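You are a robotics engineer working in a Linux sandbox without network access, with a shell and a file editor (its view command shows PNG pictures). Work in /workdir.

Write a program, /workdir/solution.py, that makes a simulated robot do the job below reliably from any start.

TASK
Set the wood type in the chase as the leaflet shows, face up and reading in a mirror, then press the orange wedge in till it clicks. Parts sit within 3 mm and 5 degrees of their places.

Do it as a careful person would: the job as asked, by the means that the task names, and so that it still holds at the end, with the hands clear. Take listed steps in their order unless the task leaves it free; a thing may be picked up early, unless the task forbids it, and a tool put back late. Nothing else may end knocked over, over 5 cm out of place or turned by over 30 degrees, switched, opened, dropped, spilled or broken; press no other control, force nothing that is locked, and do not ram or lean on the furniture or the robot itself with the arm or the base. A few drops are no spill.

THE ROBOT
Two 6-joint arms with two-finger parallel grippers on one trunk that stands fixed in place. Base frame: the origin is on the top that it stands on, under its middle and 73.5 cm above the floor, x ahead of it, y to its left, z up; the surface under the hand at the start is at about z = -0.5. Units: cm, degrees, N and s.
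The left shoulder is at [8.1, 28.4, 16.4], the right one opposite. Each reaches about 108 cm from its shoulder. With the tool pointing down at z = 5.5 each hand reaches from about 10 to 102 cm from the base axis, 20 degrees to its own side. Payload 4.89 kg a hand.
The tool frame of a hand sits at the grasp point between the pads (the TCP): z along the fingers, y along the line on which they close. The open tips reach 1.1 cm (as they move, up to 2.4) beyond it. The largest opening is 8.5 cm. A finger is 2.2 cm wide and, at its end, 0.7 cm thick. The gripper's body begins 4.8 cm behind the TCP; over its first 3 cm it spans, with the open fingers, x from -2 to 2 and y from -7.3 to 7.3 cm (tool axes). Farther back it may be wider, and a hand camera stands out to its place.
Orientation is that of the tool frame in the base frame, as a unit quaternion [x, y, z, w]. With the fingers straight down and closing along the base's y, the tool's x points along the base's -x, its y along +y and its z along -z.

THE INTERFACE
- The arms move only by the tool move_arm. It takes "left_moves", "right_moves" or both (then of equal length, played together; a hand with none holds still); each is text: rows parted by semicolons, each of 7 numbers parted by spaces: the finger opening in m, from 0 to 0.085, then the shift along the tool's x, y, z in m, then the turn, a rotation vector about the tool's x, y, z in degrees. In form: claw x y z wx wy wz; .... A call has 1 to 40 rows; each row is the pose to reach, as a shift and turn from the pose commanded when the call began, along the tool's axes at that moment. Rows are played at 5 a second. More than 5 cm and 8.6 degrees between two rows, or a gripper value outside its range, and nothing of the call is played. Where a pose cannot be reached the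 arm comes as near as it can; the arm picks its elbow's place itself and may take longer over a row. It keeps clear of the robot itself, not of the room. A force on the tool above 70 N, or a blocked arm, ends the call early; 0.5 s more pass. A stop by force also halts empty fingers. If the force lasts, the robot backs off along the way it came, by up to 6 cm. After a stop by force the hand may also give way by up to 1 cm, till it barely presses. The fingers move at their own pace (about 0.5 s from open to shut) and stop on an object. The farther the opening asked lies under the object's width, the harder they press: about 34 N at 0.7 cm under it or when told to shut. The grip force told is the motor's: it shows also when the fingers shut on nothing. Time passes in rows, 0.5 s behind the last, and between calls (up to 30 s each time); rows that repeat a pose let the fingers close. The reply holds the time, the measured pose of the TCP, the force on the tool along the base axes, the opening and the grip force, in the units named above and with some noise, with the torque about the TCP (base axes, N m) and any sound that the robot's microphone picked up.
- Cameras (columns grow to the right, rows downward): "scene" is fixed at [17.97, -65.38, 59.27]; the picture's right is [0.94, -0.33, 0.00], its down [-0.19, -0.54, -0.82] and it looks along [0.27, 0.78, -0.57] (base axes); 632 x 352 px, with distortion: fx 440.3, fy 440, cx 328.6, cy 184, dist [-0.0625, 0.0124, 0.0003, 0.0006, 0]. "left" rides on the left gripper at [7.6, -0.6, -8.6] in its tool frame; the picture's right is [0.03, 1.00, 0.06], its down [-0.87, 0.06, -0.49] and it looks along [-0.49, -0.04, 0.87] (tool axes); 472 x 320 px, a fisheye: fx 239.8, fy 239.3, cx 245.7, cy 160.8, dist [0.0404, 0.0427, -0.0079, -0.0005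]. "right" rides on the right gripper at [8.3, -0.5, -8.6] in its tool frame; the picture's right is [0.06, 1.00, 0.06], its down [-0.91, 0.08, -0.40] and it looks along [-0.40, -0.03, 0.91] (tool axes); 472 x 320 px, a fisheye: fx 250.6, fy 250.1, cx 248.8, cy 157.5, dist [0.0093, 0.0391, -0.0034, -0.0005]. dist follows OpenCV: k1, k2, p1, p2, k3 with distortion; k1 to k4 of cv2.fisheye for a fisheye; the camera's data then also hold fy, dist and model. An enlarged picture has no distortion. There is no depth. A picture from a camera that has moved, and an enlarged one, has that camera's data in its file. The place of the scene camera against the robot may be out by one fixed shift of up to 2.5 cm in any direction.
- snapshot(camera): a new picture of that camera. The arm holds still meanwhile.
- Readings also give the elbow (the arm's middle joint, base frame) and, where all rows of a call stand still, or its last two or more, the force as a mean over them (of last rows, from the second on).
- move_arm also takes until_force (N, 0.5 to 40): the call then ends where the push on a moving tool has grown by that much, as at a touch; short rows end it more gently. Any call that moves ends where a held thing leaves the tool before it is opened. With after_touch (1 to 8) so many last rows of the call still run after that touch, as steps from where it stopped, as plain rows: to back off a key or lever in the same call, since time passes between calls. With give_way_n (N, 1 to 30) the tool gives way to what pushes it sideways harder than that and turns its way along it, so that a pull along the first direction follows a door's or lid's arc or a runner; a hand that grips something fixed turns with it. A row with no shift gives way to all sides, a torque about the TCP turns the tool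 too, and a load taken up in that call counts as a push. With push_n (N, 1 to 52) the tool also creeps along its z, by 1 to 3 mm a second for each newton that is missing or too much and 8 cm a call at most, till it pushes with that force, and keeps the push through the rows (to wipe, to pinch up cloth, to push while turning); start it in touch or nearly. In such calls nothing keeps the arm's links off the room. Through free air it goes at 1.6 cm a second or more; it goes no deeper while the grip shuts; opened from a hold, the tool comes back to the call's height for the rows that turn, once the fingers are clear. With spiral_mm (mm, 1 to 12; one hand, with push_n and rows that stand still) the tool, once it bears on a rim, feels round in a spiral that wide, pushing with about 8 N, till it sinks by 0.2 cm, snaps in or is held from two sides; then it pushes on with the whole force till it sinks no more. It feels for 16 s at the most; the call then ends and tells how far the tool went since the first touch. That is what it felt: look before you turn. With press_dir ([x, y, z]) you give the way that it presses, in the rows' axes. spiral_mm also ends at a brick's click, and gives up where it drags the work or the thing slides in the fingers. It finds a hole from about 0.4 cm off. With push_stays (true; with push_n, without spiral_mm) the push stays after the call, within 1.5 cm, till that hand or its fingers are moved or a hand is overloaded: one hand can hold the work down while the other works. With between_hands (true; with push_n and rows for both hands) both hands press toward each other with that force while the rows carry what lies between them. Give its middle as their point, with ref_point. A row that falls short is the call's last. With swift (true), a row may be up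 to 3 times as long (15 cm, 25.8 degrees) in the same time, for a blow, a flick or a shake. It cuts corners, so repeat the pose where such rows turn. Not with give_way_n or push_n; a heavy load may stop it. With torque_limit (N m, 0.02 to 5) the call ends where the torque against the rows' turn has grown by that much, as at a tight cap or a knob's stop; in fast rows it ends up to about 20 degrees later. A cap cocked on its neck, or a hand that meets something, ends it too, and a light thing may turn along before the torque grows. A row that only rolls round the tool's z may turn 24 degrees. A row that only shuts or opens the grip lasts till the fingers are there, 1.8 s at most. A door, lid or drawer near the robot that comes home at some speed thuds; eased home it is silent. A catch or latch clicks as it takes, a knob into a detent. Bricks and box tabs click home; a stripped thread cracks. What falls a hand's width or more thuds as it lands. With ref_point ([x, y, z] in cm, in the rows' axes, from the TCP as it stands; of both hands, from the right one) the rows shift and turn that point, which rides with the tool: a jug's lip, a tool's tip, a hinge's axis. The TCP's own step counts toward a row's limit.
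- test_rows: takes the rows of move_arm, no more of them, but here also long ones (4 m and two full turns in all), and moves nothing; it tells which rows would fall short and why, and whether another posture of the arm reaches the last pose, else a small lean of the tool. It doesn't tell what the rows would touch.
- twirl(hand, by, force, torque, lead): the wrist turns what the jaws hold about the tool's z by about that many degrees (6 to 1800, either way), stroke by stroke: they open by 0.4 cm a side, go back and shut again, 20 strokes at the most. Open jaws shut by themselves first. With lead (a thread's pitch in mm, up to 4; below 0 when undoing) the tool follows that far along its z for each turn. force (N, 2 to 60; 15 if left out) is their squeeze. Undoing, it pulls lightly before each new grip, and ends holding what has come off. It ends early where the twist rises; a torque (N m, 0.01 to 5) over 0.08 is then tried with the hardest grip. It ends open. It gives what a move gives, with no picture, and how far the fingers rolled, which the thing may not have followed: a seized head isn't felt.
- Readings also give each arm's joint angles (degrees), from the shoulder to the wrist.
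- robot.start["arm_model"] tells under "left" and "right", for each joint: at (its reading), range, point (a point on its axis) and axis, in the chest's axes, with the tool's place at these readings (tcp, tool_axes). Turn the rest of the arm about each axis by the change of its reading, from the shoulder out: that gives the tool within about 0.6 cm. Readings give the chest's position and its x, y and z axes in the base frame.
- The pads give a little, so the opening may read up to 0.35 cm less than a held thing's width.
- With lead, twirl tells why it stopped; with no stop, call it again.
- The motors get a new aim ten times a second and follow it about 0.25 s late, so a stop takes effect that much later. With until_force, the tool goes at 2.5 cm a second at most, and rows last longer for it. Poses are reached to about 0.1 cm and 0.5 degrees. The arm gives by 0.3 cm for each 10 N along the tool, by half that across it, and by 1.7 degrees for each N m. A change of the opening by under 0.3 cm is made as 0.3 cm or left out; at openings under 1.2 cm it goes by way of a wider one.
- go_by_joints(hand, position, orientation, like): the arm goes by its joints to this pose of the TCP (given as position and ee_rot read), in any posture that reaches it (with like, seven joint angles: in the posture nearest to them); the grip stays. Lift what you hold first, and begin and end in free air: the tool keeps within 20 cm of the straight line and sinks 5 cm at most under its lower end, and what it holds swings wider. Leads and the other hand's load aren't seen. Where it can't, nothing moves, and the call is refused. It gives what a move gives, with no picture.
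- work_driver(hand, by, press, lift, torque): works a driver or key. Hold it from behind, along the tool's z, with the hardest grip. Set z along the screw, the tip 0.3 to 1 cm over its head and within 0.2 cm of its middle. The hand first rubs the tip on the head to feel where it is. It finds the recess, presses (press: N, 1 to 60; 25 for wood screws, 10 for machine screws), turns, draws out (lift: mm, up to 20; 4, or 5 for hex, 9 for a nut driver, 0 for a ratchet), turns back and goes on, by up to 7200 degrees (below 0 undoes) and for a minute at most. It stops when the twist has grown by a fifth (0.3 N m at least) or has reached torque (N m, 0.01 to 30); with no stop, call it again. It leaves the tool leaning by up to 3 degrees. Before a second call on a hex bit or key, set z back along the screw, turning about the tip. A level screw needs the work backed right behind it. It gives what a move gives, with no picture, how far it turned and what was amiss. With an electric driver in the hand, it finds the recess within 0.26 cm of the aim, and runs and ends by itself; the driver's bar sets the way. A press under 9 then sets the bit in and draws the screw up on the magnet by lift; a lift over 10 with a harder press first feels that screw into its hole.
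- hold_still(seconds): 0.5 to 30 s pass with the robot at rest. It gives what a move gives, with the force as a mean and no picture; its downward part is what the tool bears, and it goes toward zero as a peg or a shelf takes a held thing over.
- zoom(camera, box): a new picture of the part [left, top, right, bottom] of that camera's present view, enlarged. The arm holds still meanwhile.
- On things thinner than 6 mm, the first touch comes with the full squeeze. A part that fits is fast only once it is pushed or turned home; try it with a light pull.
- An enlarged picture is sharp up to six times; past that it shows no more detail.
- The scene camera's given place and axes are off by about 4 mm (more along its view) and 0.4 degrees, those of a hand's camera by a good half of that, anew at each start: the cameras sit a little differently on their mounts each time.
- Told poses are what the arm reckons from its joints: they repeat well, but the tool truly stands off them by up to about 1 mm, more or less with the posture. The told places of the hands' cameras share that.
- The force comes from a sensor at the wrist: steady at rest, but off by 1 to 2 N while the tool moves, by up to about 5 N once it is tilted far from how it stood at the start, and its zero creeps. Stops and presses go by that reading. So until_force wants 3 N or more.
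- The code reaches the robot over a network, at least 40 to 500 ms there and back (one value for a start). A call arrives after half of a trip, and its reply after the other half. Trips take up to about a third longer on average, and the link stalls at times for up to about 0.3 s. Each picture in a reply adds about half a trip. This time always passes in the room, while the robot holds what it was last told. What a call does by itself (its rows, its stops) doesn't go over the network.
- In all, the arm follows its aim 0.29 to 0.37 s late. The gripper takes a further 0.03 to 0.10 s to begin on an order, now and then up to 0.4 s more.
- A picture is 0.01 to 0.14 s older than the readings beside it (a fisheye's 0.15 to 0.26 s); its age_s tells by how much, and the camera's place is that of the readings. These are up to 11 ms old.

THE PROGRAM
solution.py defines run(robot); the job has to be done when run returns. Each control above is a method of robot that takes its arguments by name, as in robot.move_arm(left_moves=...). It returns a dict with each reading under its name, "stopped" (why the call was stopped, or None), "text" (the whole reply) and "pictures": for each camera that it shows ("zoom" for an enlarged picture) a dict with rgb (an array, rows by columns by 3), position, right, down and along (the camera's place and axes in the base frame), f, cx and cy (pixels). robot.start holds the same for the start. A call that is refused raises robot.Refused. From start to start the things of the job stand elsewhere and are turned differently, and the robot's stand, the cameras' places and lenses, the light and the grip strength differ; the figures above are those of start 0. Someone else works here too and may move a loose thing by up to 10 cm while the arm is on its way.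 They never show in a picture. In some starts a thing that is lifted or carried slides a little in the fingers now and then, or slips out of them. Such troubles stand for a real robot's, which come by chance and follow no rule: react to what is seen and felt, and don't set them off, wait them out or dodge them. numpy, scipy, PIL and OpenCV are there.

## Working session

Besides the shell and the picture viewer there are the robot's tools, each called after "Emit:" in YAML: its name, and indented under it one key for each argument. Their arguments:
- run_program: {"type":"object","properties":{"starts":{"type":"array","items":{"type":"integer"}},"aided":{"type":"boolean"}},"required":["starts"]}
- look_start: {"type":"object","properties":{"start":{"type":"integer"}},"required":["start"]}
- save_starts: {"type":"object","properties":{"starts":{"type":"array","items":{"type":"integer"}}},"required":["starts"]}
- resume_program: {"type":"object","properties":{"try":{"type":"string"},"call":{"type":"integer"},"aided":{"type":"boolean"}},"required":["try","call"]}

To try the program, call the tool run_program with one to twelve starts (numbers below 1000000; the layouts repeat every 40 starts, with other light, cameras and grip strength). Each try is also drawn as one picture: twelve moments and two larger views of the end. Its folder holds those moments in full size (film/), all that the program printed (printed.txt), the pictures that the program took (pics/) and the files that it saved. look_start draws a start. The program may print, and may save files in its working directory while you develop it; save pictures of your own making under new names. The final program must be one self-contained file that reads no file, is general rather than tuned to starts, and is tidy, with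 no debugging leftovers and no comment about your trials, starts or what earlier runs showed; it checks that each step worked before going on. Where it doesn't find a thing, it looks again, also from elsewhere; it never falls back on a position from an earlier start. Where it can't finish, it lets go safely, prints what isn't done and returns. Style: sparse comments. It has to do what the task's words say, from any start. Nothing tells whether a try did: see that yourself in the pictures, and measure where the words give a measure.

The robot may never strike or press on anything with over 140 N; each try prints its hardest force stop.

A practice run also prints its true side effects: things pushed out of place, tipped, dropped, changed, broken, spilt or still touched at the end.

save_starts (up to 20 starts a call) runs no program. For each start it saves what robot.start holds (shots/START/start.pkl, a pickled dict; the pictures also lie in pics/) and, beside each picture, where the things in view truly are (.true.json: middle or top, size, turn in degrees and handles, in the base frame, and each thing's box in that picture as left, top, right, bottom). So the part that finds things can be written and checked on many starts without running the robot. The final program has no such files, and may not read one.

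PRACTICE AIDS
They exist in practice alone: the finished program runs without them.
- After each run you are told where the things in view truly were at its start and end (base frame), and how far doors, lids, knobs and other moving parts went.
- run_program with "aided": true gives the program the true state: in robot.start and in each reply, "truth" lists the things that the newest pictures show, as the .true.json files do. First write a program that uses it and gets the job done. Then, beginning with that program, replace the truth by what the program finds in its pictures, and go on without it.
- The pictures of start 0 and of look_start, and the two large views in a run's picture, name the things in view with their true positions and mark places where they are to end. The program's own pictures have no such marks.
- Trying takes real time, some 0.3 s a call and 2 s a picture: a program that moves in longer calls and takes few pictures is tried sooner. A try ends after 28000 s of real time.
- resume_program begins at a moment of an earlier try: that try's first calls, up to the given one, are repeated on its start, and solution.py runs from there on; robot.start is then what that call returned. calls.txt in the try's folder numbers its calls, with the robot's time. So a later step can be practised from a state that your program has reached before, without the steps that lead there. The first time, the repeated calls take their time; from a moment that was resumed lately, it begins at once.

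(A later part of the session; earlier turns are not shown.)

```bash
cd /workdir && ls && ls src && cat build.sh 2>/dev/null || cat src/build.sh; wc -l src/*.py; cat src/a_geom.py src/b_parts.py
```

```text
__pycache__
base.py
build.sh
dev.py
gath.py
maps.py
mont.py
old_geom.py
pics
runs
shots
solution.py
src
st.py
st2.py
start0
t1.py
t10.py
t2.py
t3.py
t4.py
t5.py
t6.py
t7.py
t8.py
t9.py
t9f.py
tr.py
tri.py
v
x1.py
a_geom.py
b_parts.py
c_see.py
d_room.py
e_arm.py
f_plan.py
g_job.py
#!/bin/bash
cd /workdir; cat src/[a-e]_*.py ${@:-src/[f-z]_*.py} > solution.py; python3 -m py_compile solution.py && wc -l solution.py
   98 src/a_geom.py
  138 src/b_parts.py
  325 src/c_see.py
   54 src/d_room.py
  158 src/e_arm.py
  188 src/f_plan.py
  353 src/g_job.py
 1314 total
"""Set THANK(heart)YOU in the chase, mirrored and face up, then lock the line with the wedge.

Lengths are in cm, angles in degrees, forces in N. Poses are 4 x 4 matrices in the base frame.
"""
import itertools

import cv2
import numpy as np
from numpy.linalg import inv
from scipy import ndimage
from scipy.optimize import least_squares
from scipy.spatial.transform import Rotation

UP = np.array([0.0, 0.0, 1.0])
DOWN = np.diag([-1.0, 1.0, -1.0, 1.0])


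class Trouble(Exception):
    """A step that did not work."""


# ---------------------------------------------------------------- geometry

def frame(position=(0.0, 0.0, 0.0), rotation=np.eye(3)):
    shape = np.broadcast_shapes(np.shape(position)[:-1], np.shape(rotation)[:-2])
    pose = np.zeros(shape + (4, 4))
    pose[..., :3, :3], pose[..., :3, 3], pose[..., 3, 3] = rotation, position, 1.0
    return pose


def shift(x=0.0, y=0.0, z=0.0):
    return frame(np.stack(np.broadcast_arrays(x, y, z), -1))


def turn(axis, angle):
    return nudge(np.multiply.outer(angle, np.eye(6)['xyz'.index(axis) + 3]))


def nudge(step):
    """The pose of a shift (3 numbers) and a rotation vector (3 more)."""
    step = np.asarray(step, float)
    return frame(step[..., :3], Rotation.from_rotvec(step[..., 3:], degrees=True).as_matrix())


def step_of(pose):
    spin = Rotation.from_matrix(pose[..., :3, :3]).as_rotvec(degrees=True)
    return np.concatenate([pose[..., :3, 3], spin], -1)


def origin(pose):
    return pose[..., :3, 3]


def carry(pose, points):
    points = np.asarray(points, float)
    moved = points @ np.swapaxes(pose[..., :3, :3], -1, -2)
    return moved + (origin(pose) if pose.ndim == 2 else origin(pose)[..., None, :])


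def norm(v):
    return np.linalg.norm(v, axis=-1)


def unit(v):
    return v / (norm(v)[..., None] + 1e-12)


def wrap(angle):
    return (angle + 180.0) % 360.0 - 180.0


def bearing(v):
    return np.degrees(np.arctan2(v[..., 1], v[..., 0]))


def lattice(*axes):
    return np.stack(np.meshgrid(*axes, indexing='ij'), -1)


def around(reach, spacing):
    count = int(round(reach / spacing))
    return np.arange(-count, count + 1) * spacing


def box_distance(points, pose, half):
    excess = np.abs(carry(inv(pose), points)) - half
    return norm(np.maximum(excess, 0.0)) + np.minimum(excess.max(-1), 0.0)


def hidden(eye, points, boxes):
    """Which points lie behind one of the boxes (pose, half size) as seen from the eye."""
    result = np.zeros(len(points), bool)
    for pose, half in boxes:
        start = carry(inv(pose), eye)
        ray = carry(inv(pose), points) - start + 1e-9
        limits = np.sort([(-half - start) / ray, (half - start) / ray], axis=0)
        result |= limits[0].max(-1) < np.minimum(limits[1].min(-1), 1.0)
    return result


# ---------------------------------------------------------------- the parts at nominal size

def symmetric(*half):
    return list(half) + [(-x, y) for x, y in half[::-1] if x]


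def heart_outline():
    lobe = np.radians(np.linspace(-42, 140, 8))
    return symmetric((0, -1.125), *zip(0.55 + 0.62 * np.cos(lobe), 0.435 + 0.62 * np.sin(lobe)), (0, 0.72))


# The leaflet's order, starting at the yellow arrow.
LINE = ['T', 'H', 'A', 'N', 'K', 'heart', 'Y', 'O', 'U']
WIDTHS = {'T': 2.0, 'H': 2.2, 'A': 2.3, 'N': 2.25, 'K': 2.15, 'heart': 2.7, 'Y': 2.1, 'O': 2.35, 'U': 2.05,
          'E': 1.95, 'L': 1.8, 'wedge': 1.6}
LENGTH, HEIGHT, RELIEF = 3.0, 2.3, 0.2
CHAMFER = (0.23, 0.7)
SLOT_LENGTH, SLOT_WIDTH, SLOT_DEPTH, RAIL, RIM_HEIGHT = 22.0, 3.13, 1.0, 1.15, 1.87

# The mirrored faces as seen from above: outline counter-clockwise, then a hole clockwise.
GLYPHS = {
    'T': [symmetric((0.235, -1.26), (0.235, 0.8), (0.815, 0.8), (0.815, 1.26))],
    'H': [symmetric((0.44, -0.235), (0.44, -1.26), (0.905, -1.26), (0.905, 1.26), (0.44, 1.26), (0.44, 0.235))],
    'A': [symmetric((0.335, -0.795), (0.485, -1.26), (0.96, -1.26), (0.275, 1.26)),
          symmetric((0, 0.455), (0.215, -0.3))],
    'N': [[(0.93, -1.26), (0.93, 1.26), (0.39, 1.26), (-0.45, -0.36), (-0.45, 1.26),
           (-0.93, 1.26), (-0.93, -1.26), (-0.39, -1.26), (0.45, 0.36), (0.45, -1.26)]],
    'K': [[(0.89, -1.26), (0.89, 1.26), (0.42, 1.26), (0.42, 0.345), (-0.28, 1.26), (-0.89, 1.26),
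           (-0.12, 0.265), (-0.89, -1.26), (-0.35, -1.26), (0.2, -0.155), (0.42, -0.435), (0.42, -1.26)]],
    'heart': [heart_outline()],
    'Y': [symmetric((0.235, -1.26), (0.235, -0.245), (0.855, 1.15), (0.855, 1.26), (0.405, 1.26), (0, 0.385))],
    'O': [symmetric((0.49, -1.26), (0.975, -0.87), (0.975, 0.87), (0.49, 1.26)),
          symmetric((0.3, 0.79), (0.49, 0.63), (0.49, -0.63), (0.3, -0.79))],
    'U': [symmetric((0.43, -1.26), (0.835, -0.875), (0.835, 1.26), (0.37, 1.26), (0.37, -0.655), (0.21, -0.8))],
    'E': [[(0.76, -1.26), (0.76, 1.26), (-0.76, 1.26), (-0.76, 0.79), (0.33, 0.79), (0.33, 0.235), (-0.45, 0.235),
           (-0.45, -0.235), (0.33, -0.235), (0.33, -0.79), (-0.76, -0.79), (-0.76, -1.26)]],
    'L': [[(0.7, -1.26), (0.7, 1.26), (0.29, 1.26), (0.29, -0.78), (-0.7, -0.78), (-0.7, -1.26)]],
}
SPARES = ('E', 'L')
REVERSIBLE = ('H', 'N', 'O', 'wedge')


def ring(points):
    return zip(points, np.roll(points, -1, axis=0))


def rectangle(x, y, z):
    return np.array([[x, -y, z], [x, y, z], [-x, y, z], [-x, -y, z]], float)


def trace(edges, spacing, margin):
    """Points along straight edges, away from their ends, each with its edge's direction."""
    points, directions = [], []
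    for a, b in edges:
        length = norm(b - a)
        count = int((length - 2 * margin) / spacing + 0.9)
        for k in range(count):
            points.append(a + unit(b - a) * (margin + (length - 2 * margin) * (k + 0.5) / count))
            directions.append(unit(b - a))
    return np.array(points), np.array(directions)


class Part:
    """A type block or the wedge: x across its width, y to the letter's top, z out of its face."""

    def __init__(self, name, scale, pose=None):
        self.name, self.scale, self.pose = name, scale, pose
        self.half = scale * np.array([WIDTHS[name], LENGTH, HEIGHT]) / 2
        self.score = 0.0
        self.seated = False

    def box(self):
        return self.pose, self.half

    def rank(self):
        """How far to believe it against another reading of the same place."""
        return 2.0 if self.seated else self.score - 0.1 * (self.name in SPARES)

    def rescale(self, chase):
        self.half *= chase.scale / self.scale
        self.scale = chase.scale
        self.pose[2, 3] = chase.table + self.half_height(self.pose)

    def half_height(self, pose):
        return np.abs(pose[..., 2, :3]) @ self.half

    def faces(self):
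        x, y, z = self.half
        inset, rise = self.scale * np.array(CHAMFER)
        levels = [rectangle(x, y, -z), rectangle(x, y, z)]
        if self.name == 'wedge':
            levels[:1] = [rectangle(x - inset, y - inset, -z), rectangle(x, y, rise - z)]
        sides = [np.array([low[k - 1], low[k], high[k], high[k - 1]])
                 for low, high in zip(levels, levels[1:]) for k in range(4)]
        return sides + [levels[0][::-1], levels[-1]]

    def outline(self, eye):
        """The edges that an eye at this place of the part's frame sees."""
        edges = {}
        for face in self.faces():
            if unit(np.cross(face[1] - face[0], face[2] - face[1])) @ unit(eye - face[0]) > 0.06:
                edges.update({tuple(np.round(a + b, 3)): (a, b) for a, b in ring(face)})
        edges = list(edges.values())
        if unit(eye - UP * self.half[2])[2] > 0.35:
            for polygon in GLYPHS.get(self.name, []):
                for a, b in ring(self.scale * np.array([(*p, HEIGHT / 2) for p in polygon])):
                    lift = UP * RELIEF * self.scale * (np.cross(b - a, UP) @ (eye - a) < 0)
                    edges.append((a + lift, b + lift))
        return trace(edges, 0.22, 0.08)


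class Chase:
    """Its frame lies in the middle of the slot at rim height; the line starts at +x, letters point to +y."""

    def __init__(self, pose, scale):
        self.pose, self.scale = pose, scale

    @property
    def table(self):
        return self.pose[2, 3] - RIM_HEIGHT * self.scale

    def outline(self):
        return trace(ring(rectangle(SLOT_LENGTH / 2, SLOT_WIDTH / 2, 0.0)), 0.25, 0.2)

    def boxes(self):
        sizes = [(12.2, 2.75, RIM_HEIGHT), (12.5, 3.5, 0.85), (14.8, 1.2, 1.3)]
        return [(self.pose @ shift(z=self.scale * (z / 2 - RIM_HEIGHT)), self.scale * np.array([x, y, z / 2]))
                for x, y, z in sizes]

    def seat(self, name):
        """A part's place in the chase's frame."""
        if name == 'wedge':
            along = (SLOT_LENGTH + sum(WIDTHS[n] for n in LINE)) / 2
        else:
            along = sum(WIDTHS[n] for n in LINE[:LINE.index(name)]) + WIDTHS[name] / 2
        return shift(self.scale * (SLOT_LENGTH / 2 - along), 0.0, self.scale * (HEIGHT / 2 - SLOT_DEPTH))
```

```bash
cd /workdir && cat src/c_see.py
```

```text
# ---------------------------------------------------------------- pictures

RIM_TINT = (-0.5, 1.0, 0.0)
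MOUNT_PLAY = [0.25, 0.25, 0.3, 0.25, 0.25, 0.25]
ON_TABLE = [0.2, 0.2, 0.1, 0.01, 0.01, 4.0]


class View:
    """A picture of a hand's camera."""

    def __init__(self, data, side):
        self.rgb = cv2.GaussianBlur(data['rgb'].astype(np.float32), (0, 0), 0.8)
        self.side = side
        self.told = frame(data['position'], np.transpose([data['right'], data['down'], data['along']]))
        self.focal = np.array([data['f'], data.get('fy', data['f'])])
        self.centre = np.array([data['cx'], data['cy']])
        self.fisheye = data['dist'] if data.get('model') == 'fisheye' else None
        self.size = np.array(self.rgb.shape[1::-1])
        self.mount(np.eye(4))

    def mount(self, correction):
        """Corrects how the camera sits on the hand."""
        pose = self.told @ correction
        self.eye, self.inverse = origin(pose), inv(pose)
        return self

    def project(self, points):
        q = carry(self.inverse, points)
        xy = q[..., :2] / np.maximum(q[..., 2:], 1e-3)
        if self.fisheye is not None:
            angle = np.minimum(np.arctan(norm(xy)), 1.4)[..., None]
            xy = unit(xy) * angle * np.polyval([*self.fisheye[::-1], 1.0], angle ** 2)
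        return xy * self.focal + self.centre

    def shows(self, points, margin=3):
        pixels = self.project(points)
        return np.all((pixels >= margin) & (pixels <= self.size - 1 - margin), axis=-1)

    def resolution(self, point):
        """Pixels per cm."""
        return self.focal[0] / norm(point - self.eye)

    def smooth(self, point, blur):
        return cv2.GaussianBlur(self.rgb, (0, 0), max(0.3, blur * self.resolution(point)))

    def normals(self, points, directions):
        along = unit(self.project(points + 0.05 * directions) - self.project(points))
        return along[..., ::-1] * [-1, 1]

    def logs(self):
        return np.log(cv2.GaussianBlur(self.rgb, (0, 0), 0.9) + 8.0)


def sample(image, pixels):
    flat = np.clip(pixels, -9, 9999).reshape(-1, 2).astype(np.float32)
    rows = np.resize(flat, (len(flat) // 1000 + 1, 1000, 2))
    values = cv2.remap(image, rows, None, cv2.INTER_LINEAR, borderMode=cv2.BORDER_REPLICATE)
    return values.reshape(-1, *image.shape[2:])[:len(flat)].reshape(pixels.shape[:-1] + image.shape[2:])


def disc(radius):
    return (norm(lattice(around(radius, 1), around(radius, 1))) <= radius + 0.01).astype(np.uint8)


def tinted(colours, tint):
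    return np.sqrt(colours + 10.0) if tint is None else (colours @ np.array(tint, np.float32))[..., None] / 16


def edge_support(view, points, directions, poses, tolerance, tint=None):
    """For each pose, how clearly (0 to 1) the picture shows edges along these points."""
    middle = origin(poses).mean(0)
    image = tinted(view.smooth(middle, tolerance / 2), tint)
    placed = carry(poses, points)
    pixels = view.project(placed)
    across = view.normals(placed, directions @ np.swapaxes(poses[:, :3, :3], 1, 2))
    across *= max(1.2, tolerance * view.resolution(middle))
    near, far = (sample(image, pixels + k * across) - sample(image, pixels - k * across) for k in (1, 2.2))
    strength = norm(near.reshape(len(poses), len(points), -1))
    sharpness = strength / np.maximum(norm(far.reshape(len(poses), len(points), -1)), strength + 1e-6)
    return np.mean(strength / (strength + 0.8) * sharpness * view.shows(placed), axis=1)


def find_edges(view, points, directions, reach, tint=None):
    """The strongest edge near each point: its pixel, its normal and a weight (which turns pixels into cm)."""
    middle = points.mean(0)
    resolution = view.resolution(middle)
    image = tinted(view.smooth(middle, reach / 12), tint)
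    pixels, normals = view.project(points), view.normals(points, directions)
    offsets = np.linspace(-1, 1, 33) * max(3.0, reach * resolution)
    line = pixels[:, None] + offsets[:, None] * normals[:, None]
    across = normals[:, None] * max(1.0, reach * resolution / 10)
    along = normals[:, None, ::-1] * [1, -1] * 0.06 * resolution
    change = sum(sample(image, line + across + k * along) - sample(image, line - across + k * along) for k in (-1, 0, 1))
    change = change.reshape(len(points), len(offsets), -1) / 3
    strength = norm(change) if tint is None else np.maximum(change[..., 0], 0.0)
    best = np.argmax(strength * (1 - 0.5 * np.linspace(-1, 1, 33) ** 2), axis=1)
    window = np.abs(np.arange(33) - best[:, None]) <= 4
    peak = strength[np.arange(len(points)), best]
    mass = np.maximum(strength - 0.7 * peak[:, None], 0.0) * window + 1e-9
    offset = mass @ offsets / mass.sum(1)
    weight = peak / (peak + 0.5) * (np.abs(best - 16) < 16) * view.shows(points, 5)
    return pixels + offset[:, None] * normals, normals, weight / resolution


def fit(arrange, priors, reaches, tint=None):
    """Finds the corrections (zero at first, of about the priors' size) that lay model edges on picture edges.

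    arrange(corrections) gives a list of (view, points, directions) in the base frame.
    Returns the corrections and the share of the points that then lie on an edge.
    """
    priors = np.array(priors, float)
    values = np.zeros(len(priors))

    def residuals(x):
        miss = np.concatenate([np.sum((view.project(points) - pixels) * normals, -1) * weights
                               for (view, points, _), (pixels, normals, weights) in zip(arrange(x * priors), found)])
        return np.concatenate([8 * reach * np.sign(miss) * np.sqrt(np.log1p((6 * miss / reach) ** 2)), x])

    for reach in reaches:
        found = [find_edges(*item, reach, tint) for item in arrange(values * priors)]
        values = least_squares(residuals, values, max_nfev=12).x
    on_edge = []
    for (view, points, _), (pixels, normals, weights) in zip(arrange(values * priors), found):
        resolution = view.resolution(points.mean(0))
        miss = np.abs(np.sum((view.project(points) - pixels) * normals, -1))
        on_edge.append((miss < max(1.0, 0.04 * resolution)) & (weights * resolution > 0.35))
    return values * priors, np.mean(np.concatenate(on_edge))


def fit_part(view, part, guesses, priors, screens=()):
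    """The part's pose, from the best of the guesses, and its share of matching edge points.

    The priors tell how freely it may shift along and turn about the guess's own axes.
    """
    def visible(pose):
        points, directions = part.outline(carry(inv(pose), view.eye))
        keep = view.shows(carry(pose, points), 6) & ~hidden(view.eye, carry(pose, points), screens)
        return points[keep], directions[keep], keep.mean()

    pose = guesses[len(guesses) // 2]
    points, directions, share = visible(pose)
    if share < 0.3:
        return pose, 0.0
    pose = guesses[np.argmax(edge_support(view, points, directions, guesses, 0.1))]
    points, directions, share = visible(pose)
    if share < 0.3:
        return pose, 0.0

    def arrange(step):
        moved = pose @ nudge(step)
        return [(view, carry(moved, points), directions @ moved[:3, :3].T)]

    step, support = fit(arrange, priors, (0.25, 0.15, 0.1))
    return pose @ nudge(step), support


def glyph_templates(scale, cell):
    """Each letter block's top at every 10 degrees: masks, and patterns of zero mean and unit length."""
    size, fine = 2 * int(2.0 * scale / cell) + 1, 4
    keys, masks, patterns = [], [], []
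    for name, angle in itertools.product(GLYPHS, range(0, 360, 10)):
        top = rectangle(WIDTHS[name] / 2 - 0.03, LENGTH / 2 - 0.03, 0.0)[:, :2]
        layers = []
        for polygons in ([top], [top] + GLYPHS[name]):
            canvas = np.zeros((size * fine, size * fine), np.uint8)
            corners = [np.array(p) @ turn('z', angle)[:2, :2].T * scale / cell * fine + (size * fine - 1) / 2
                       for p in polygons]
            cv2.fillPoly(canvas, [np.round(c[:, ::-1] * 16).astype(np.int32) for c in corners], 1, shift=4)
            layers.append(cv2.resize(canvas.astype(np.float32), (size, size), interpolation=cv2.INTER_AREA).ravel())
        mask = (layers[0] > 0.7).astype(np.float32)
        keys.append((name, angle))
        masks.append(mask / mask.sum())
        patterns.append(unit(mask * (layers[1] - layers[1] @ masks[-1])) / np.sqrt(mask.sum()))
    return size, keys, np.transpose(masks), np.transpose(patterns).astype(np.float32)


class Finder:
    """Finds blocks that lie face up, and orange things of the wedge's size."""
    CELL = 0.16

    def __init__(self, chase):
        self.chase = chase
        self.size, self.keys, self.masks, self.patterns = glyph_templates(chase.scale, self.CELL)

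    def plan_view(self, view, height):
        """The picture laid on a level plane, with the plane's points and where it is valid."""
        coarse = lattice(np.arange(-6, 85, 2.0), np.arange(-70, 105, 2.0), [self.chase.table + height])[:, :, 0]
        seen = coarse[view.shows(coarse) & (unit(view.eye - coarse)[..., 2] > 0.5)]
        seen = seen if len(seen) else coarse[0, :1]
        low, high = seen.min(0) - 2, seen.max(0) + 2
        points = lattice(*(np.arange(low[k], high[k], self.CELL) for k in (0, 1)), seen[:1, 2])[:, :, 0]
        colours = sample(view.smooth(np.median(seen, 0), self.CELL / 3), view.project(points))
        return colours, points, cv2.erode(view.shows(points).astype(np.uint8), disc(1.3 / self.CELL)) > 0

    def letters(self, view):
        """The blocks that show their letter, each with a score."""
        scale = self.chase.scale
        colours, points, valid = self.plan_view(view, scale * (HEIGHT + RELIEF / 2))
        ink = colours @ np.float32([0, 1, -0.5])
        mean = cv2.blur(colours, (15, 15))
        spread = np.sqrt(np.maximum(cv2.blur(ink ** 2, (11, 11)) - cv2.blur(ink, (11, 11)) ** 2, 0))
        woody = (mean[..., 0] > 0.9 * mean[..., 1]) & (mean[..., 0] > mean[..., 2])
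        cells = np.argwhere(valid & woody & (spread > 0.05 * mean[..., 1] + 1))
        windows = np.lib.stride_tricks.sliding_window_view(np.pad(ink, self.size // 2, 'edge'), (self.size,) * 2)
        best, which = np.zeros(ink.shape, np.float32), np.zeros(ink.shape, int)
        for start in range(0, len(cells), 4000):
            index = tuple(cells[start:start + 4000].T)
            patches = windows[index].reshape(-1, self.size ** 2)
            variance = patches ** 2 @ self.masks - (patches @ self.masks) ** 2
            scores = patches @ self.patterns / np.sqrt(np.maximum(variance, 0) + 4)
            best[index], which[index] = scores.max(1), scores.argmax(1)
        found = []
        for cell in map(tuple, np.argwhere((best > 0.68) & (best == cv2.dilate(best, disc(2.0 / self.CELL))))):
            name, angle = self.keys[which[cell]]
            if name == 'heart' and colours[cell][0] < 1.25 * colours[cell][1]:
                continue
            part = Part(name, scale)
            guess = shift(*points[cell][:2], self.chase.table + part.half[2]) @ turn('z', angle + around(4, 2))
            part.pose, support = fit_part(view, part, guess, ON_TABLE)
            part.score = float(best[cell] + support) / 2
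            found.append(part)
        return [part for part in found if part.score > 0.64]

    def wedges(self, view):
        """Fits the wedge to each spot that is much redder than the ring around it."""
        colours, points, valid = self.plan_view(view, 1.3 * self.chase.scale)
        red = np.log((colours[..., 0] + 8) / (colours[..., 1] + 8))
        outer = disc(3.4 / self.CELL).astype(np.float32)
        outer[cv2.erode(outer, disc(0.5 / self.CELL), borderValue=0) > 0] = 0
        core = cv2.morphologyEx(red, cv2.MORPH_OPEN, disc(0.7 / self.CELL))
        contrast = cv2.GaussianBlur((core - cv2.filter2D(red, -1, outer / outer.sum())) * (core > 0.15), (0, 0), 5)
        peaks = valid & (contrast > 0.22) & (contrast == cv2.dilate(contrast, disc(3.0 / self.CELL)))
        found = []
        for cell in map(tuple, np.argwhere(peaks)):
            part = Part('wedge', self.chase.scale)
            self.settle(view, part, points[cell], [turn('y', 90), np.eye(4), turn('y', 180), turn('x', 90)])
            inside = sample(view.rgb, view.project(carry(part.pose, lattice(*[[-0.6, 0, 0.6]] * 3) * part.half)))
            tone = np.log((inside[..., 0] + 8) / (inside[..., 1] + 8))
            if part.score > 0.55 and tone.min() > max(0.15, 0.6 * np.median(tone)):
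                found.append(part)
        return found

    def settle(self, view, part, place, attitudes, reach=0.6):
        """Fits a part that rests near a place, in whichever of the attitudes matches best."""
        part.score = 0.0
        offsets = lattice(around(reach, 0.15), around(reach, 0.15)).reshape(-1, 2)
        for attitude in attitudes:
            middle = shift(*place[:2], self.chase.table + part.half_height(attitude))
            trials = []
            for angle in range(0, 360, 10):
                guesses = shift(*offsets.T) @ middle @ turn('z', angle) @ attitude
                points, directions = part.outline(carry(inv(guesses[len(guesses) // 2]), view.eye))
                support = edge_support(view, points[::2], directions[::2], guesses, 0.15)
                trials.append((support.max(), guesses[np.argmax(support)]))
            for _, guess in sorted(trials, key=lambda trial: -trial[0])[:4]:
                level = np.abs(attitude[2, :3])
                priors = [*(0.2 + 0.0 * level), *(0.01 + 4 * level)]
                pose, support = fit_part(view, part, guess[None], priors)
                if support > part.score:
                    part.pose, part.score = pose, support


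def spot_chase(view):
    """A score and a rough guess for the chase in a wide picture: a pale rim round a red floor."""
    cell, guesses = 0.35, []
    x, y = np.abs(np.moveaxis(lattice(around(12.6, cell), around(3.2, cell)), -1, 0))
    for angle in range(0, 180, 2):
        plane = shift(35, 20, RIM_HEIGHT - 0.5) @ turn('z', angle)
        points = carry(plane, lattice(around(70, cell), around(45, cell), [0.0])[:, :, 0])
        colours = sample(view.rgb, view.project(points)) * view.shows(points)[..., None]
        pale = (colours[..., 1] + 8) / (colours[..., 0] + 8) + np.log(colours[..., 1] + 8) / 4
        for scale in (0.95, 1.0, 1.05):
            outside = np.maximum(x / scale - SLOT_LENGTH / 2, y / scale - SLOT_WIDTH / 2)
            rim = np.clip((RAIL / 2 - np.abs(outside - RAIL / 2)) / cell + 0.5, 0, 1).astype(np.float32)
            score = cv2.matchTemplate(pale.astype(np.float32), rim, cv2.TM_CCOEFF_NORMED)
            index = np.unravel_index(np.argmax(score), score.shape)
            middle = points[index[0] + len(x) // 2, index[1] + x.shape[1] // 2]
            guesses.append((float(score[index]), Chase(frame(middle) @ turn('z', angle), scale)))
    return max(guesses, key=lambda guess: guess[0])


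def fit_chase(chase, views, reaches, priors, mounts=None, screens=()):
    """Refines the chase (x, y, z, turn, scale) and, if given, how each camera sits on its hand."""
    points, directions = chase.outline()
    inward = np.cross(UP, directions)
    sides = sorted({view.side for view in views}) if mounts is not None else []

    def unpack(values):
        moved = Chase(chase.pose @ shift(*values[:3]) @ turn('z', values[3]), chase.scale + values[4])
        return moved, {side: nudge(values[6 + 6 * k:12 + 6 * k]) for k, side in enumerate(sides)}

    def arrange(values):
        moved, corrections = unpack(values)
        items = []
        for view, keep in zip(views, in_view):
            bloom = values[5] / view.resolution(origin(chase.pose))
            placed = carry(moved.pose, moved.scale * points[keep] + bloom * inward[keep])
            items.append((view.mount(corrections[view.side]) if sides else view, placed,
                          directions[keep] @ moved.pose[:3, :3].T))
        return items

    guessed = carry(chase.pose, chase.scale * points)
    in_view = [view.shows(guessed, 12) & ~hidden(view.eye, guessed, screens) for view in views]
    if min(keep.sum() for keep in in_view) < 4:
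        return chase, 0.0
    values, support = fit(arrange, [*priors, 1.0, *MOUNT_PLAY * len(sides)], reaches, RIM_TINT)
    moved, corrections = unpack(values)
    if sides:
        mounts.update(corrections)
    return moved, support


def arrow_evidence(chase, view):
    """Positive where the yellow arrow lies on the rail at the +x end, negative at the other."""
    def yellowness(sign):
        shaft = lattice(np.linspace(8.7, 10.2, 8), -SLOT_WIDTH / 2 - np.array([0.45, 0.55, 0.65]), [0.0])[:, :, 0]
        spots = [carry(chase.pose, chase.scale * shaft * [sign, sign * rail, 1]) for rail in (1, -1)]
        if not view.shows(np.array(spots)).all():
            return 0.0
        arrow, plain = (sample(view.rgb, view.project(spot)) @ [0.5, 0.5, -1] for spot in spots)
        return max(0.0, np.median(arrow.max(1)) - np.median(plain.max(1)))

    return yellowness(1) - yellowness(-1)
```

```bash
cd /workdir && cat src/d_room.py src/e_arm.py
```

```text
# ---------------------------------------------------------------- the room

def shows_table(view, points):
    """Where a wide picture shows the green top; the grey fingers serve as a white balance."""
    logs = view.logs()
    brightest = view.rgb.max(-1)
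    fingers = (brightest > 15) & (brightest < 70) & (np.arange(len(logs))[:, None] >= 0.75 * len(logs))
    tone = sample(logs, view.project(points)) - (np.median(logs[fingers], 0) if fingers.sum() > 200 else 0.0)
    green = (tone @ [-0.75, 1.0, -0.25] > 0.085) & (tone @ [0.0, 1.0, -1.0] > -0.1)
    return green & view.shows(points) & (unit(view.eye - points)[..., 2] > 0.4)


class Room:
    """Walls and things on the table, taken to stand wherever no picture shows the bare top."""
    CORNER = np.array([-30.0, -100.0])

    def __init__(self, views, chase, known_boxes, bases):
        self.table = chase.table
        self.cells = lattice(self.CORNER[0] + np.arange(130), self.CORNER[1] + np.arange(220), [self.table])[:, :, 0]
        x = self.cells[..., 0]
        bare = np.any([shows_table(view, self.cells) for view in views], axis=0)
        labels, _ = ndimage.label(ndimage.binary_opening(bare, disc(1.5)))
        bare &= ndimage.binary_dilation(labels == np.argmax(np.bincount(labels[labels > 0])), disc(2))
        self.walls = [self.wall(self.cells[bare & (x > 15)], facing) for facing in (0, 90)]
        for pose, half in chase.boxes() + known_boxes:
            bare |= box_distance(self.cells, pose, half) < 1.8
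        self.open_top = ndimage.distance_transform_edt(bare & (x > 12))
        for base in bases:
            bare |= np.abs(self.cells - base)[..., :2].max(-1) < 11
        blocked = ~bare & (x > 8)
        tall = ndimage.binary_dilation(ndimage.binary_opening(blocked & (x > 30), disc(6)), disc(3)) & blocked
        depth = np.cumsum(blocked, 0) - np.maximum.accumulate(np.cumsum(blocked, 0) * ~blocked, 0)
        labels, _ = ndimage.label(ndimage.binary_closing(blocked, disc(2)) | blocked)
        low = np.where(np.bincount(labels.ravel())[labels] > 30, 7.5, 3.0) * (labels > 0)
        self.heights = np.where(tall, np.minimum(1.5 + 1.9 * depth, 29), np.where(x > 17, low, np.minimum(low, 3.0)))
        self.field = ndimage.distance_transform_edt(np.arange(1, 46) > self.heights[..., None])

    @staticmethod
    def wall(top, facing):
        """The side of the top's hull that faces this way, as a normal and a distance."""
        normals = turn('z', facing + around(24, 1))[:, :3, 0]
        limits = (top @ normals.T).max(0)
        best = np.argmin(limits - normals @ [38.0, 20.0, 0.0])
        return normals[best], limits[best] + 0.5

    def distance(self, points):
        """To the walls and to what stands on the table, but for the chase and the parts."""
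        index = np.moveaxis(points - [*self.CORNER, self.table + 1], -1, 0)
        result = ndimage.map_coordinates(self.field, index, order=1, mode='nearest') - 0.3
        for normal, limit in self.walls:
            result = np.minimum(result, limit - points @ normal)
        return result


# ---------------------------------------------------------------- the arms

def tip_depth(opening):
    """How far the fingertips reach beyond the tool's origin."""
    return np.sqrt(5.72 ** 2 - (opening / 2 - 0.57) ** 2) - 3.3


def hand_balls(opening):
    """The hand as balls (x, y, z, radius) in the tool frame."""
    inner, tip = opening / 2, tip_depth(opening)
    side = [(x, inner + 0.35, tip - back, 0.38) for x in (-0.8, 0.0, 0.8) for back in (0.33, 1.1)]
    side += [(0, inner + 0.8, tip - 2.4, 1.1), (0, inner + 1.2, tip - 4.4, 1.4), (0, 3.9 + 0.18 * opening, -6.0, 1.8)]
    body = [(0, 0, -8.2, 3.8), (0, 0, -12.5, 3.9), (0, 0, -17.0, 4.1), (8.1, 0, -10.2, 2.6), (4.8, 0, -11.0, 2.0),
            (-4.0, 0, -10.5, 2.3)]
    return np.array(side + [(x, -y, z, r) for x, y, z, r in side] + body)


def gaps(balls, others):
    """The least gap between two sets of balls, for each pose."""
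    apart = norm(balls[..., :, None, :3] - others[..., None, :, :3])
    return (apart - balls[..., :, None, 3] - others[..., None, :, 3]).min((-1, -2))


def in_rows(start, goal, stride, spin=7.5):
    """Even steps along the straight line from one pose to another."""
    step = step_of(inv(start) @ goal)
    count = int(max(norm(step[:3]) / stride, norm(step[3:]) / spin)) + 1
    return start @ nudge(np.arange(1, count + 1)[:, None] * step / count)


class Arm:
    UPPER, FOREARM, WRIST, HAND, OFFSET = 42.5, 39.2, 10.0, 24.2, 13.4

    def __init__(self, robot, side):
        self.robot, self.side = robot, side
        self.base = np.array(robot.start['arm_model'][side]['point'][0]) + robot.start['chest position']
        self.inward = -np.sign(self.base[1])
        self.opening = min(8.5, robot.start[side + '_width'])
        self.note(robot.start)
        self.aim = self.pose
        self.lens = View(robot.start['pictures'][side], side)
        self.bracket = inv(self.pose) @ self.lens.told
        self.mount = np.eye(4)

    def note(self, reply):
        self.reply = reply
        self.pose = frame(self.reading('position'), Rotation.from_quat(self.reading('ee_rot')).as_matrix())

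    def reading(self, name):
        return np.array(self.reply[f'{self.side}_{name}'], float)

    def heading(self, wrist):
        return bearing(wrist) - self.inward * np.degrees(np.arcsin(np.minimum(1, self.OFFSET / norm(wrist[..., :2]))))

    def posture(self, poses):
        """The wrist's place from the shoulder (3 numbers) and the hand's pitch, lean and roll against the arm."""
        wrist = origin(poses) - self.HAND * poses[..., :3, 2] - self.base
        relative = (turn('z', -self.heading(wrist)) @ poses @ DOWN)[..., :3, :3]
        return np.concatenate([wrist, Rotation.from_matrix(relative).as_euler('YXZ', degrees=True)], -1)

    def poses(self, postures):
        wrist = postures[..., :3]
        relative = frame(rotation=Rotation.from_euler('YXZ', postures[..., 3:], degrees=True).as_matrix())
        return frame(wrist + self.base) @ turn('z', self.heading(wrist)) @ relative @ DOWN @ shift(z=self.HAND)

    def links(self, poses):
        """Balls for shoulder and upper arm, for the forearm and for the wrist, and which poses are in reach."""
        posture = self.posture(poses)
        swing = turn('z', self.heading(posture[:, :3]))
        ahead, inward, tool = swing[:, :3, 0], self.inward * swing[:, :3, 1], poses[:, :3, 2]
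        link = unit(np.cross(tool, swing[:, :3, 1]))
        end = posture[:, :3] - self.WRIST * link - self.OFFSET * inward
        reach = norm(end)
        bend = np.arccos(np.clip((self.UPPER ** 2 + reach ** 2 - self.FOREARM ** 2) / (2 * self.UPPER * reach), -1, 1))
        rise = np.arctan2(end[:, 2], np.sum(end * ahead, -1)) + bend
        elbow = self.UPPER * (np.cos(rise)[:, None] * ahead + np.sin(rise)[:, None] * UP)
        groups = (
            [(0 * elbow - 11 * UP, 7.3), (0 * elbow - 5 * UP, 6.0), (0 * elbow, 6.0), (7 * inward, 6.0), (15 * inward, 6.0)]
            + [(k * elbow + 13.8 * inward, 5.3) for k in np.linspace(0.14, 1, 7)] + [(elbow + 7 * inward, 5.8)],
            [(elbow + inward, 5.8)] + [(elbow + k * (end - elbow) + 0.7 * inward, 4.1) for k in np.linspace(0.14, 1, 7)],
            [(end + k * inward, 4.2) for k in (-1.5, 6.5, 13.4)] + [(posture[:, :3] - 5 * link, 4.1)]
            + [(posture[:, :3] + k * tool, 4.2) for k in (-2.0, 3.0)])
        balls = [np.stack([np.c_[centre + self.base, np.full(len(poses), radius)] for centre, radius in group], 1)
                 for group in groups]
        feasible = ((reach > 14) & (reach < self.UPPER + self.FOREARM - 1.5) & (norm(posture[:, :2]) > 19)
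                    & (np.abs(posture[:, 5]) < 170) & (np.abs(posture[:, 4]) < 68))
        return balls, feasible

    def hand(self, poses, opening):
        balls = hand_balls(opening)
        return np.concatenate([carry(poses, balls[:, :3]), np.broadcast_to(balls[:, 3:], (len(poses), len(balls), 1))], -1)

    def body(self, poses):
        return np.concatenate([*self.links(poses)[0], self.hand(poses, 8.5)], 1)

    def sweep(self, start, goal, bulge):
        """Rows from one pose to another: straight, or with a bulge, round the shoulder."""
        first, last = self.posture(start), self.posture(goal)
        share = np.linspace(0, 1, 200)[:, None]
        postures = first + share * (last - first)
        if bulge is not None:
            angle = np.radians(bearing(first) + share * (bearing(last) - bearing(first)))
            radius = norm(first[:2]) + share * (norm(last[:2]) - norm(first[:2])) + bulge * np.sin(np.pi * share)
            postures[:, :2] = radius * np.c_[np.cos(angle), np.sin(angle)]
        postures[:, 2] += np.linspace(start[2, 3], goal[2, 3], 200) - self.poses(postures)[:, 2, 3]
        poses = self.poses(postures)
        steps = step_of(inv(poses[:-1]) @ poses[1:])
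        effort = np.r_[0, np.cumsum(np.maximum(norm(steps[:, :3]) / 4.0, norm(steps[:, 3:]) / 7.5) + 1e-9)]
        marks = np.linspace(0, effort[-1], int(effort[-1]) + 2)[1:]
        return self.poses(np.transpose([np.interp(marks, effort, column) for column in postures.T]))

    def play(self, poses, opening=None, rest=2, **options):
        """Moves through the poses, rests at the last for some rows and returns why it stopped early, if it did."""
        self.opening = self.opening if opening is None else opening
        poses = np.reshape(poses, (-1, 4, 4))
        poses = np.concatenate([poses] + [poses[-1:]] * rest)
        for chunk in np.array_split(poses, len(poses) // 22 + 1):
            steps = step_of(inv(self.aim) @ chunk) / [100, 100, 100, 1, 1, 1]
            rows = ';'.join(' '.join(f'{value:.5f}' for value in (self.opening / 100, *step)) for step in steps)
            self.note(self.robot.move_arm(**{self.side + '_moves': rows}, **options))
            self.aim = chunk[-1]
            if self.reply['stopped']:
                self.aim = self.pose
                break
        return self.reply['stopped']

    def line(self, goal, stride=3.0, **options):
        return self.play(in_rows(self.aim, goal, stride), **options)

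    def grip(self, opening):
        self.play(self.aim, opening, rest=3)

    def snapshot(self):
        return View(self.robot.snapshot(camera=self.side)['pictures'][self.side], self.side).mount(self.mount)

    def zoom(self, box):
        reply = self.robot.zoom(camera=self.side, box=[int(value) for value in box])
        self.aim = self.pose
        return View(reply['pictures']['zoom'], self.side).mount(self.mount)

    def zoom_at(self, point, radius):
        self.lens.told = self.pose @ self.bracket
        half = np.clip(radius * self.lens.mount(self.mount).resolution(point), 40, min(self.lens.size) / 2 - 1)
        middle = np.clip(self.lens.project(point), half, self.lens.size - half)
        return self.zoom([*(middle - half), *(middle + half)])

    def fingers(self):
        """Boxes round the two fingers."""
        width = float(self.reading('width'))
        return [(self.pose @ shift(0, side * (width / 2 + 0.75), tip_depth(width) - 3.0), np.array([1.25, 0.82, 3.1]))
                for side in (1, -1)]

    def park(self, heading):
        """A pose high over the table; a positive heading points away from the other arm."""
        wrist = carry(turn('z', -self.inward * heading), [41.0, self.inward * self.OFFSET, 62.0])
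        return self.poses(np.r_[wrist, 0.0, 0.0, 0.0])
```

```bash
cd /workdir && cat src/f_plan.py
```

```text
# ---------------------------------------------------------------- planning

POLE = np.array([[0.0, 0.0, z, 4.0] for z in range(0, 100, 5)])
PARKS = (5, 35, 65, -30, -60)
APPROACH, LIFT, PLAY = 5.5, 4.6, 1.3


class Grip:
    """A hold on a part: the tool's pose in the part's frame and the width between the fingers."""

    def __init__(self, tool, width):
        self.tool, self.width = tool, width
        self.open = width + PLAY


def setting_grips(part):
    """From straight above and across the length, with the fingers behind the side that meets the line."""
    width = 2 * part.half[1]
    behind = min(0.0, part.half[0] - 1.1 - 0.3)
    tool = shift(behind, 0, part.half[2] - 1.08 * part.scale + tip_depth(width))
    return [Grip(tool @ turn('z', spin) @ DOWN, width) for spin in (0, 180)]


def moving_grips(part, attitude, turning):
    """Tilted grips across a level axis of a resting part, each with the attitude in which it is set down again.

    Turning ones bring the part a quarter turn nearer to upright.
    """
    up = np.round(attitude[2, :3])
    tilts = (45, -45, 38, -38, 52, -52) if turning else (0, 15, -15, 28, -28, 40, -40, 50, -50)
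    for tilt, axis, sign in itertools.product(tilts, np.flatnonzero(up == 0), (1, -1)):
        across, width = sign * np.eye(3)[axis], 2 * part.half[axis]
        after = attitude @ nudge([0, 0, 0, *(-90 * turning * np.sign(tilt) * across)])
        if not turning or after[2, 2] > attitude[2, 2] + 0.5:
            rise = max(0.0, 0.3 + 1.1 * np.sin(np.radians(abs(tilt))) - part.half_height(attitude))
            tip = frame(rise * up, np.transpose([np.cross(across, -up), across, -up]))
            yield Grip(tip @ turn('y', tilt) @ shift(z=-tip_depth(width) - 0.15), width), after


class Planner:
    """Knows where everything is and finds clear poses and ways for the arms."""

    def __init__(self, robot):
        self.arms = [Arm(robot, 'left'), Arm(robot, 'right')]
        self.room = self.chase = self.setter = None
        self.parts = {}
        self.daring, self.failed = 0.0, []

    def other(self, arm):
        return self.arms[arm is self.arms[0]]

    def obstacles(self, skip):
        return self.chase.boxes() + [part.box() for part in self.parts.values() if part is not skip]

    def clearance(self, arm, poses, opening, other_pose, part=None, grip=None):
        """The slack of each pose: below zero it is out of reach or too near to something.

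        The part is left out of the obstacles; with a grip it rides in the hand.
        """
        (upper, forearm, wrist), feasible = arm.links(poses)
        hand = arm.hand(poses, opening)
        moving = np.concatenate([upper[:, 3:], forearm, wrist, hand], 1)
        slack = [gaps(wrist, upper) - 4.6, gaps(hand, upper) - 3.8, gaps(hand, forearm) - 3.0, gaps(moving, POLE) - 1.0,
                 gaps(moving, self.other(arm).body(other_pose[None])) - 3.6]
        slack = [np.where(feasible, 9.0, -9.0)] + [gap + self.daring for gap in slack]
        if self.room is not None:
            slack.append((self.room.distance(moving[..., :3]) - moving[..., 3]).min(1) - 0.3)
            slack.append(3 * ((hand[..., 2] - hand[..., 3]).min(1) - self.room.table))
            if grip is not None:
                corners = carry(poses @ inv(grip.tool), lattice(*[[-1, 0, 1]] * 3).reshape(-1, 3) * part.half)
                hand = np.concatenate([hand, np.pad(corners, [(0, 0), (0, 0), (0, 1)], constant_values=0.3)], 1)
                slack += [self.room.distance(corners).min(1), corners[..., 2].min(1) - self.room.table - 1.0]
            slack += [2 * (box_distance(hand[..., :3], *box) - hand[..., 3]).min(1) for box in self.obstacles(part)]
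        self.why = np.array(slack)  #DEV
        return np.min(slack, axis=0)

    def access(self, arm, poses, opening, other_pose, part):
        """The slack for coming down to each of these poses and for rising from it."""
        stages = (poses, poses @ shift(z=-APPROACH / 2), poses @ shift(z=-APPROACH), shift(z=LIFT) @ poses)
        return np.min([self.clearance(arm, stage, opening, other_pose, part) for stage in stages], axis=0)

    def route(self, arm, goal, opening, other_pose, part=None, grip=None, floor=-np.inf):
        """The lowest clear way to a pose (up, across and down), or None."""
        ends = self.clearance(arm, np.array([arm.aim, goal]), opening, other_pose, part, grip).min()
        lowest = max(floor, min(arm.aim[2, 3], goal[2, 3]))
        best, fallback = min(0.0, ends - 0.3), None
        for rise, bulge in itertools.product((0, 3, 8, 15, 24, 34, 46), (None, 0.0, 8.0, -8.0, 18.0)):
            start, end = (shift(z=max(0.0, lowest + rise - pose[2, 3])) @ pose for pose in (arm.aim, goal))
            rows = np.concatenate([in_rows(arm.aim, start, 4.0), start[None], arm.sweep(start, end, bulge),
                                   end[None], in_rows(end, goal, 3.0)])
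            slack = self.clearance(arm, rows, opening, other_pose, part, grip).min()
            if slack >= min(1.0, ends - 0.2):
                return rows
            if slack > best:
                best, fallback = slack + 0.2, rows
        return fallback

    def resting_poses(self, part, attitude):
        """Ways to set a part down on bare table where the setting hand can take it on, the handiest first."""
        room, seat = self.room, origin(self.chase.pose @ self.chase.seat(part.name))
        park = self.other(self.setter).park(PARKS[0])
        spots = room.cells[::3, ::3][room.open_top[::3, ::3] > 4.5]
        spots = spots[np.min([box_distance(spots, *box) for box in self.obstacles(part)], axis=0) > 4.0]
        spots = spots[np.argsort(norm(spots - seat) + 0.6 * norm(spots - origin(part.pose)))][:150]
        grip = max(setting_grips(part), key=lambda grip: self.seat_access(self.setter, part, grip, park))
        above = frame(spots + 8 * UP) @ DOWN
        spots = spots[self.clearance(self.setter, above, grip.open, park, part) > 2.0 + self.daring][:40]
        places = frame(spots + UP * part.half_height(attitude))
        places = (places[:, None] @ turn('z', np.arange(0, 360, 30)) @ attitude).reshape(-1, 4, 4)
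        grips = [grip] if attitude[2, 2] > 0.9 else [grip for grip, _ in moving_grips(part, attitude, True)][:2]
        if len(places):
            slack = [self.access(self.setter, places @ grip.tool, grip.open, park, part) for grip in grips]
            places = places[np.max(slack, axis=0) > 0.6]
        return places

    def takes(self, arm, pose, grip, other_pose, part):
        """The slack for taking a part at this pose; none where the same has failed before."""
        tool = pose @ grip.tool
        if any(side == arm.side and np.all(np.abs(step_of(inv(tool) @ old)) < [1, 1, 1, 5, 5, 5]) for side, old in self.failed):
            return -1.0
        return self.access(arm, tool[None], grip.open, other_pose, part)[0]

    def seat_access(self, arm, part, grip, other_pose):
        seat = self.chase.pose @ shift(z=2.5) @ self.chase.seat(part.name) @ grip.tool
        return min(self.clearance(arm, np.array([seat, shift(z=4.0) @ seat]), grip.open, other_pose, part))

    def direct_plan(self, arm, part, other_pose):
        """A grip that takes the part from where it stands to its seat; a reversible part may be turned about."""
        if part.pose[2, 2] < 0.9:
            return None
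        options = []
        for spin in (0, 180)[:1 + (part.name in REVERSIBLE)]:
            pose = part.pose @ turn('z', spin)
            for penalty, grip in zip((0.0, 0.5), setting_grips(part)):
                slack = min(self.takes(arm, pose, grip, other_pose, part), self.seat_access(arm, part, grip, other_pose))
                if slack > 0:
                    options.append((min(slack, 1.5) - penalty, pose, grip))
        return max(options, key=lambda option: option[0])[1:] if options else None

    def relay_plan(self, arm, part, other_pose, turning, known):
        """A grip and a place to which it can move the part, or turn it a quarter toward upright."""
        options = []
        for grip, attitude in moving_grips(part, frame(rotation=part.pose[:3, :3]), turning):
            slack = self.takes(arm, part.pose, grip, other_pose, part)
            if slack > 0:
                options.append((min(slack, 0.6 + self.daring) - 0.01 * len(options), grip, attitude))
        for _, grip, attitude in sorted(options, key=lambda option: -option[0]):
            key = tuple(np.round(attitude[2, :3]))
            places = known[key] = known[key] if key in known else self.resting_poses(part, attitude)
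            if len(places):
                places = places[self.access(arm, places @ grip.tool, grip.open, other_pose, part) > 0.3]
            if len(places):
                swing = np.abs(arm.posture(places @ grip.tool) - arm.posture(part.pose @ grip.tool))[:, 3:].sum(1)
                return grip, places[np.argmin(swing + 0.5 * np.arange(len(places)))]
        return None

    def parks(self, arm):
        """The arm's parks that are clear of the room."""
        poses = np.array([arm.park(heading) for heading in PARKS])
        return poses[self.clearance(arm, poses, 8.5, self.other(arm).park(PARKS[1])) > 0]

    def plan(self, part):
        """(arm, park of the other arm, grip, place on the table or None for the seat) for the part's next move."""
        known = {}
        for self.daring in (0.0, 2.8):
            for park in self.parks(self.other(self.setter)):
                direct = self.direct_plan(self.setter, part, park)
                if direct:
                    part.pose, grip = direct
                    return self.setter, park, grip, None
            for turning, arm in itertools.product((True, False), (self.setter, self.other(self.setter))):
                for park in self.parks(self.other(arm)) if part.pose[2, 2] < 0.9 or not turning else []:
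                    relay = self.relay_plan(arm, part, park, turning, known)
                    if relay:
                        return arm, park, *relay
        raise Trouble(f'no hand can reach the {part.name} block')

    def choose_setter(self):
        """The arm that reaches both ends of the slot and can take the most blocks straight there."""
        def merit(arm):
            park = self.other(arm).park(PARKS[0])
            parts = [self.parts[name] for name in LINE + ['wedge']]
            seats = min(max(self.seat_access(arm, part, grip, park) for grip in setting_grips(part)) for part in parts)
            return min(seats, 1.0), sum(self.direct_plan(arm, part, park) is not None for part in parts)

        self.setter = max(self.arms, key=merit)
```

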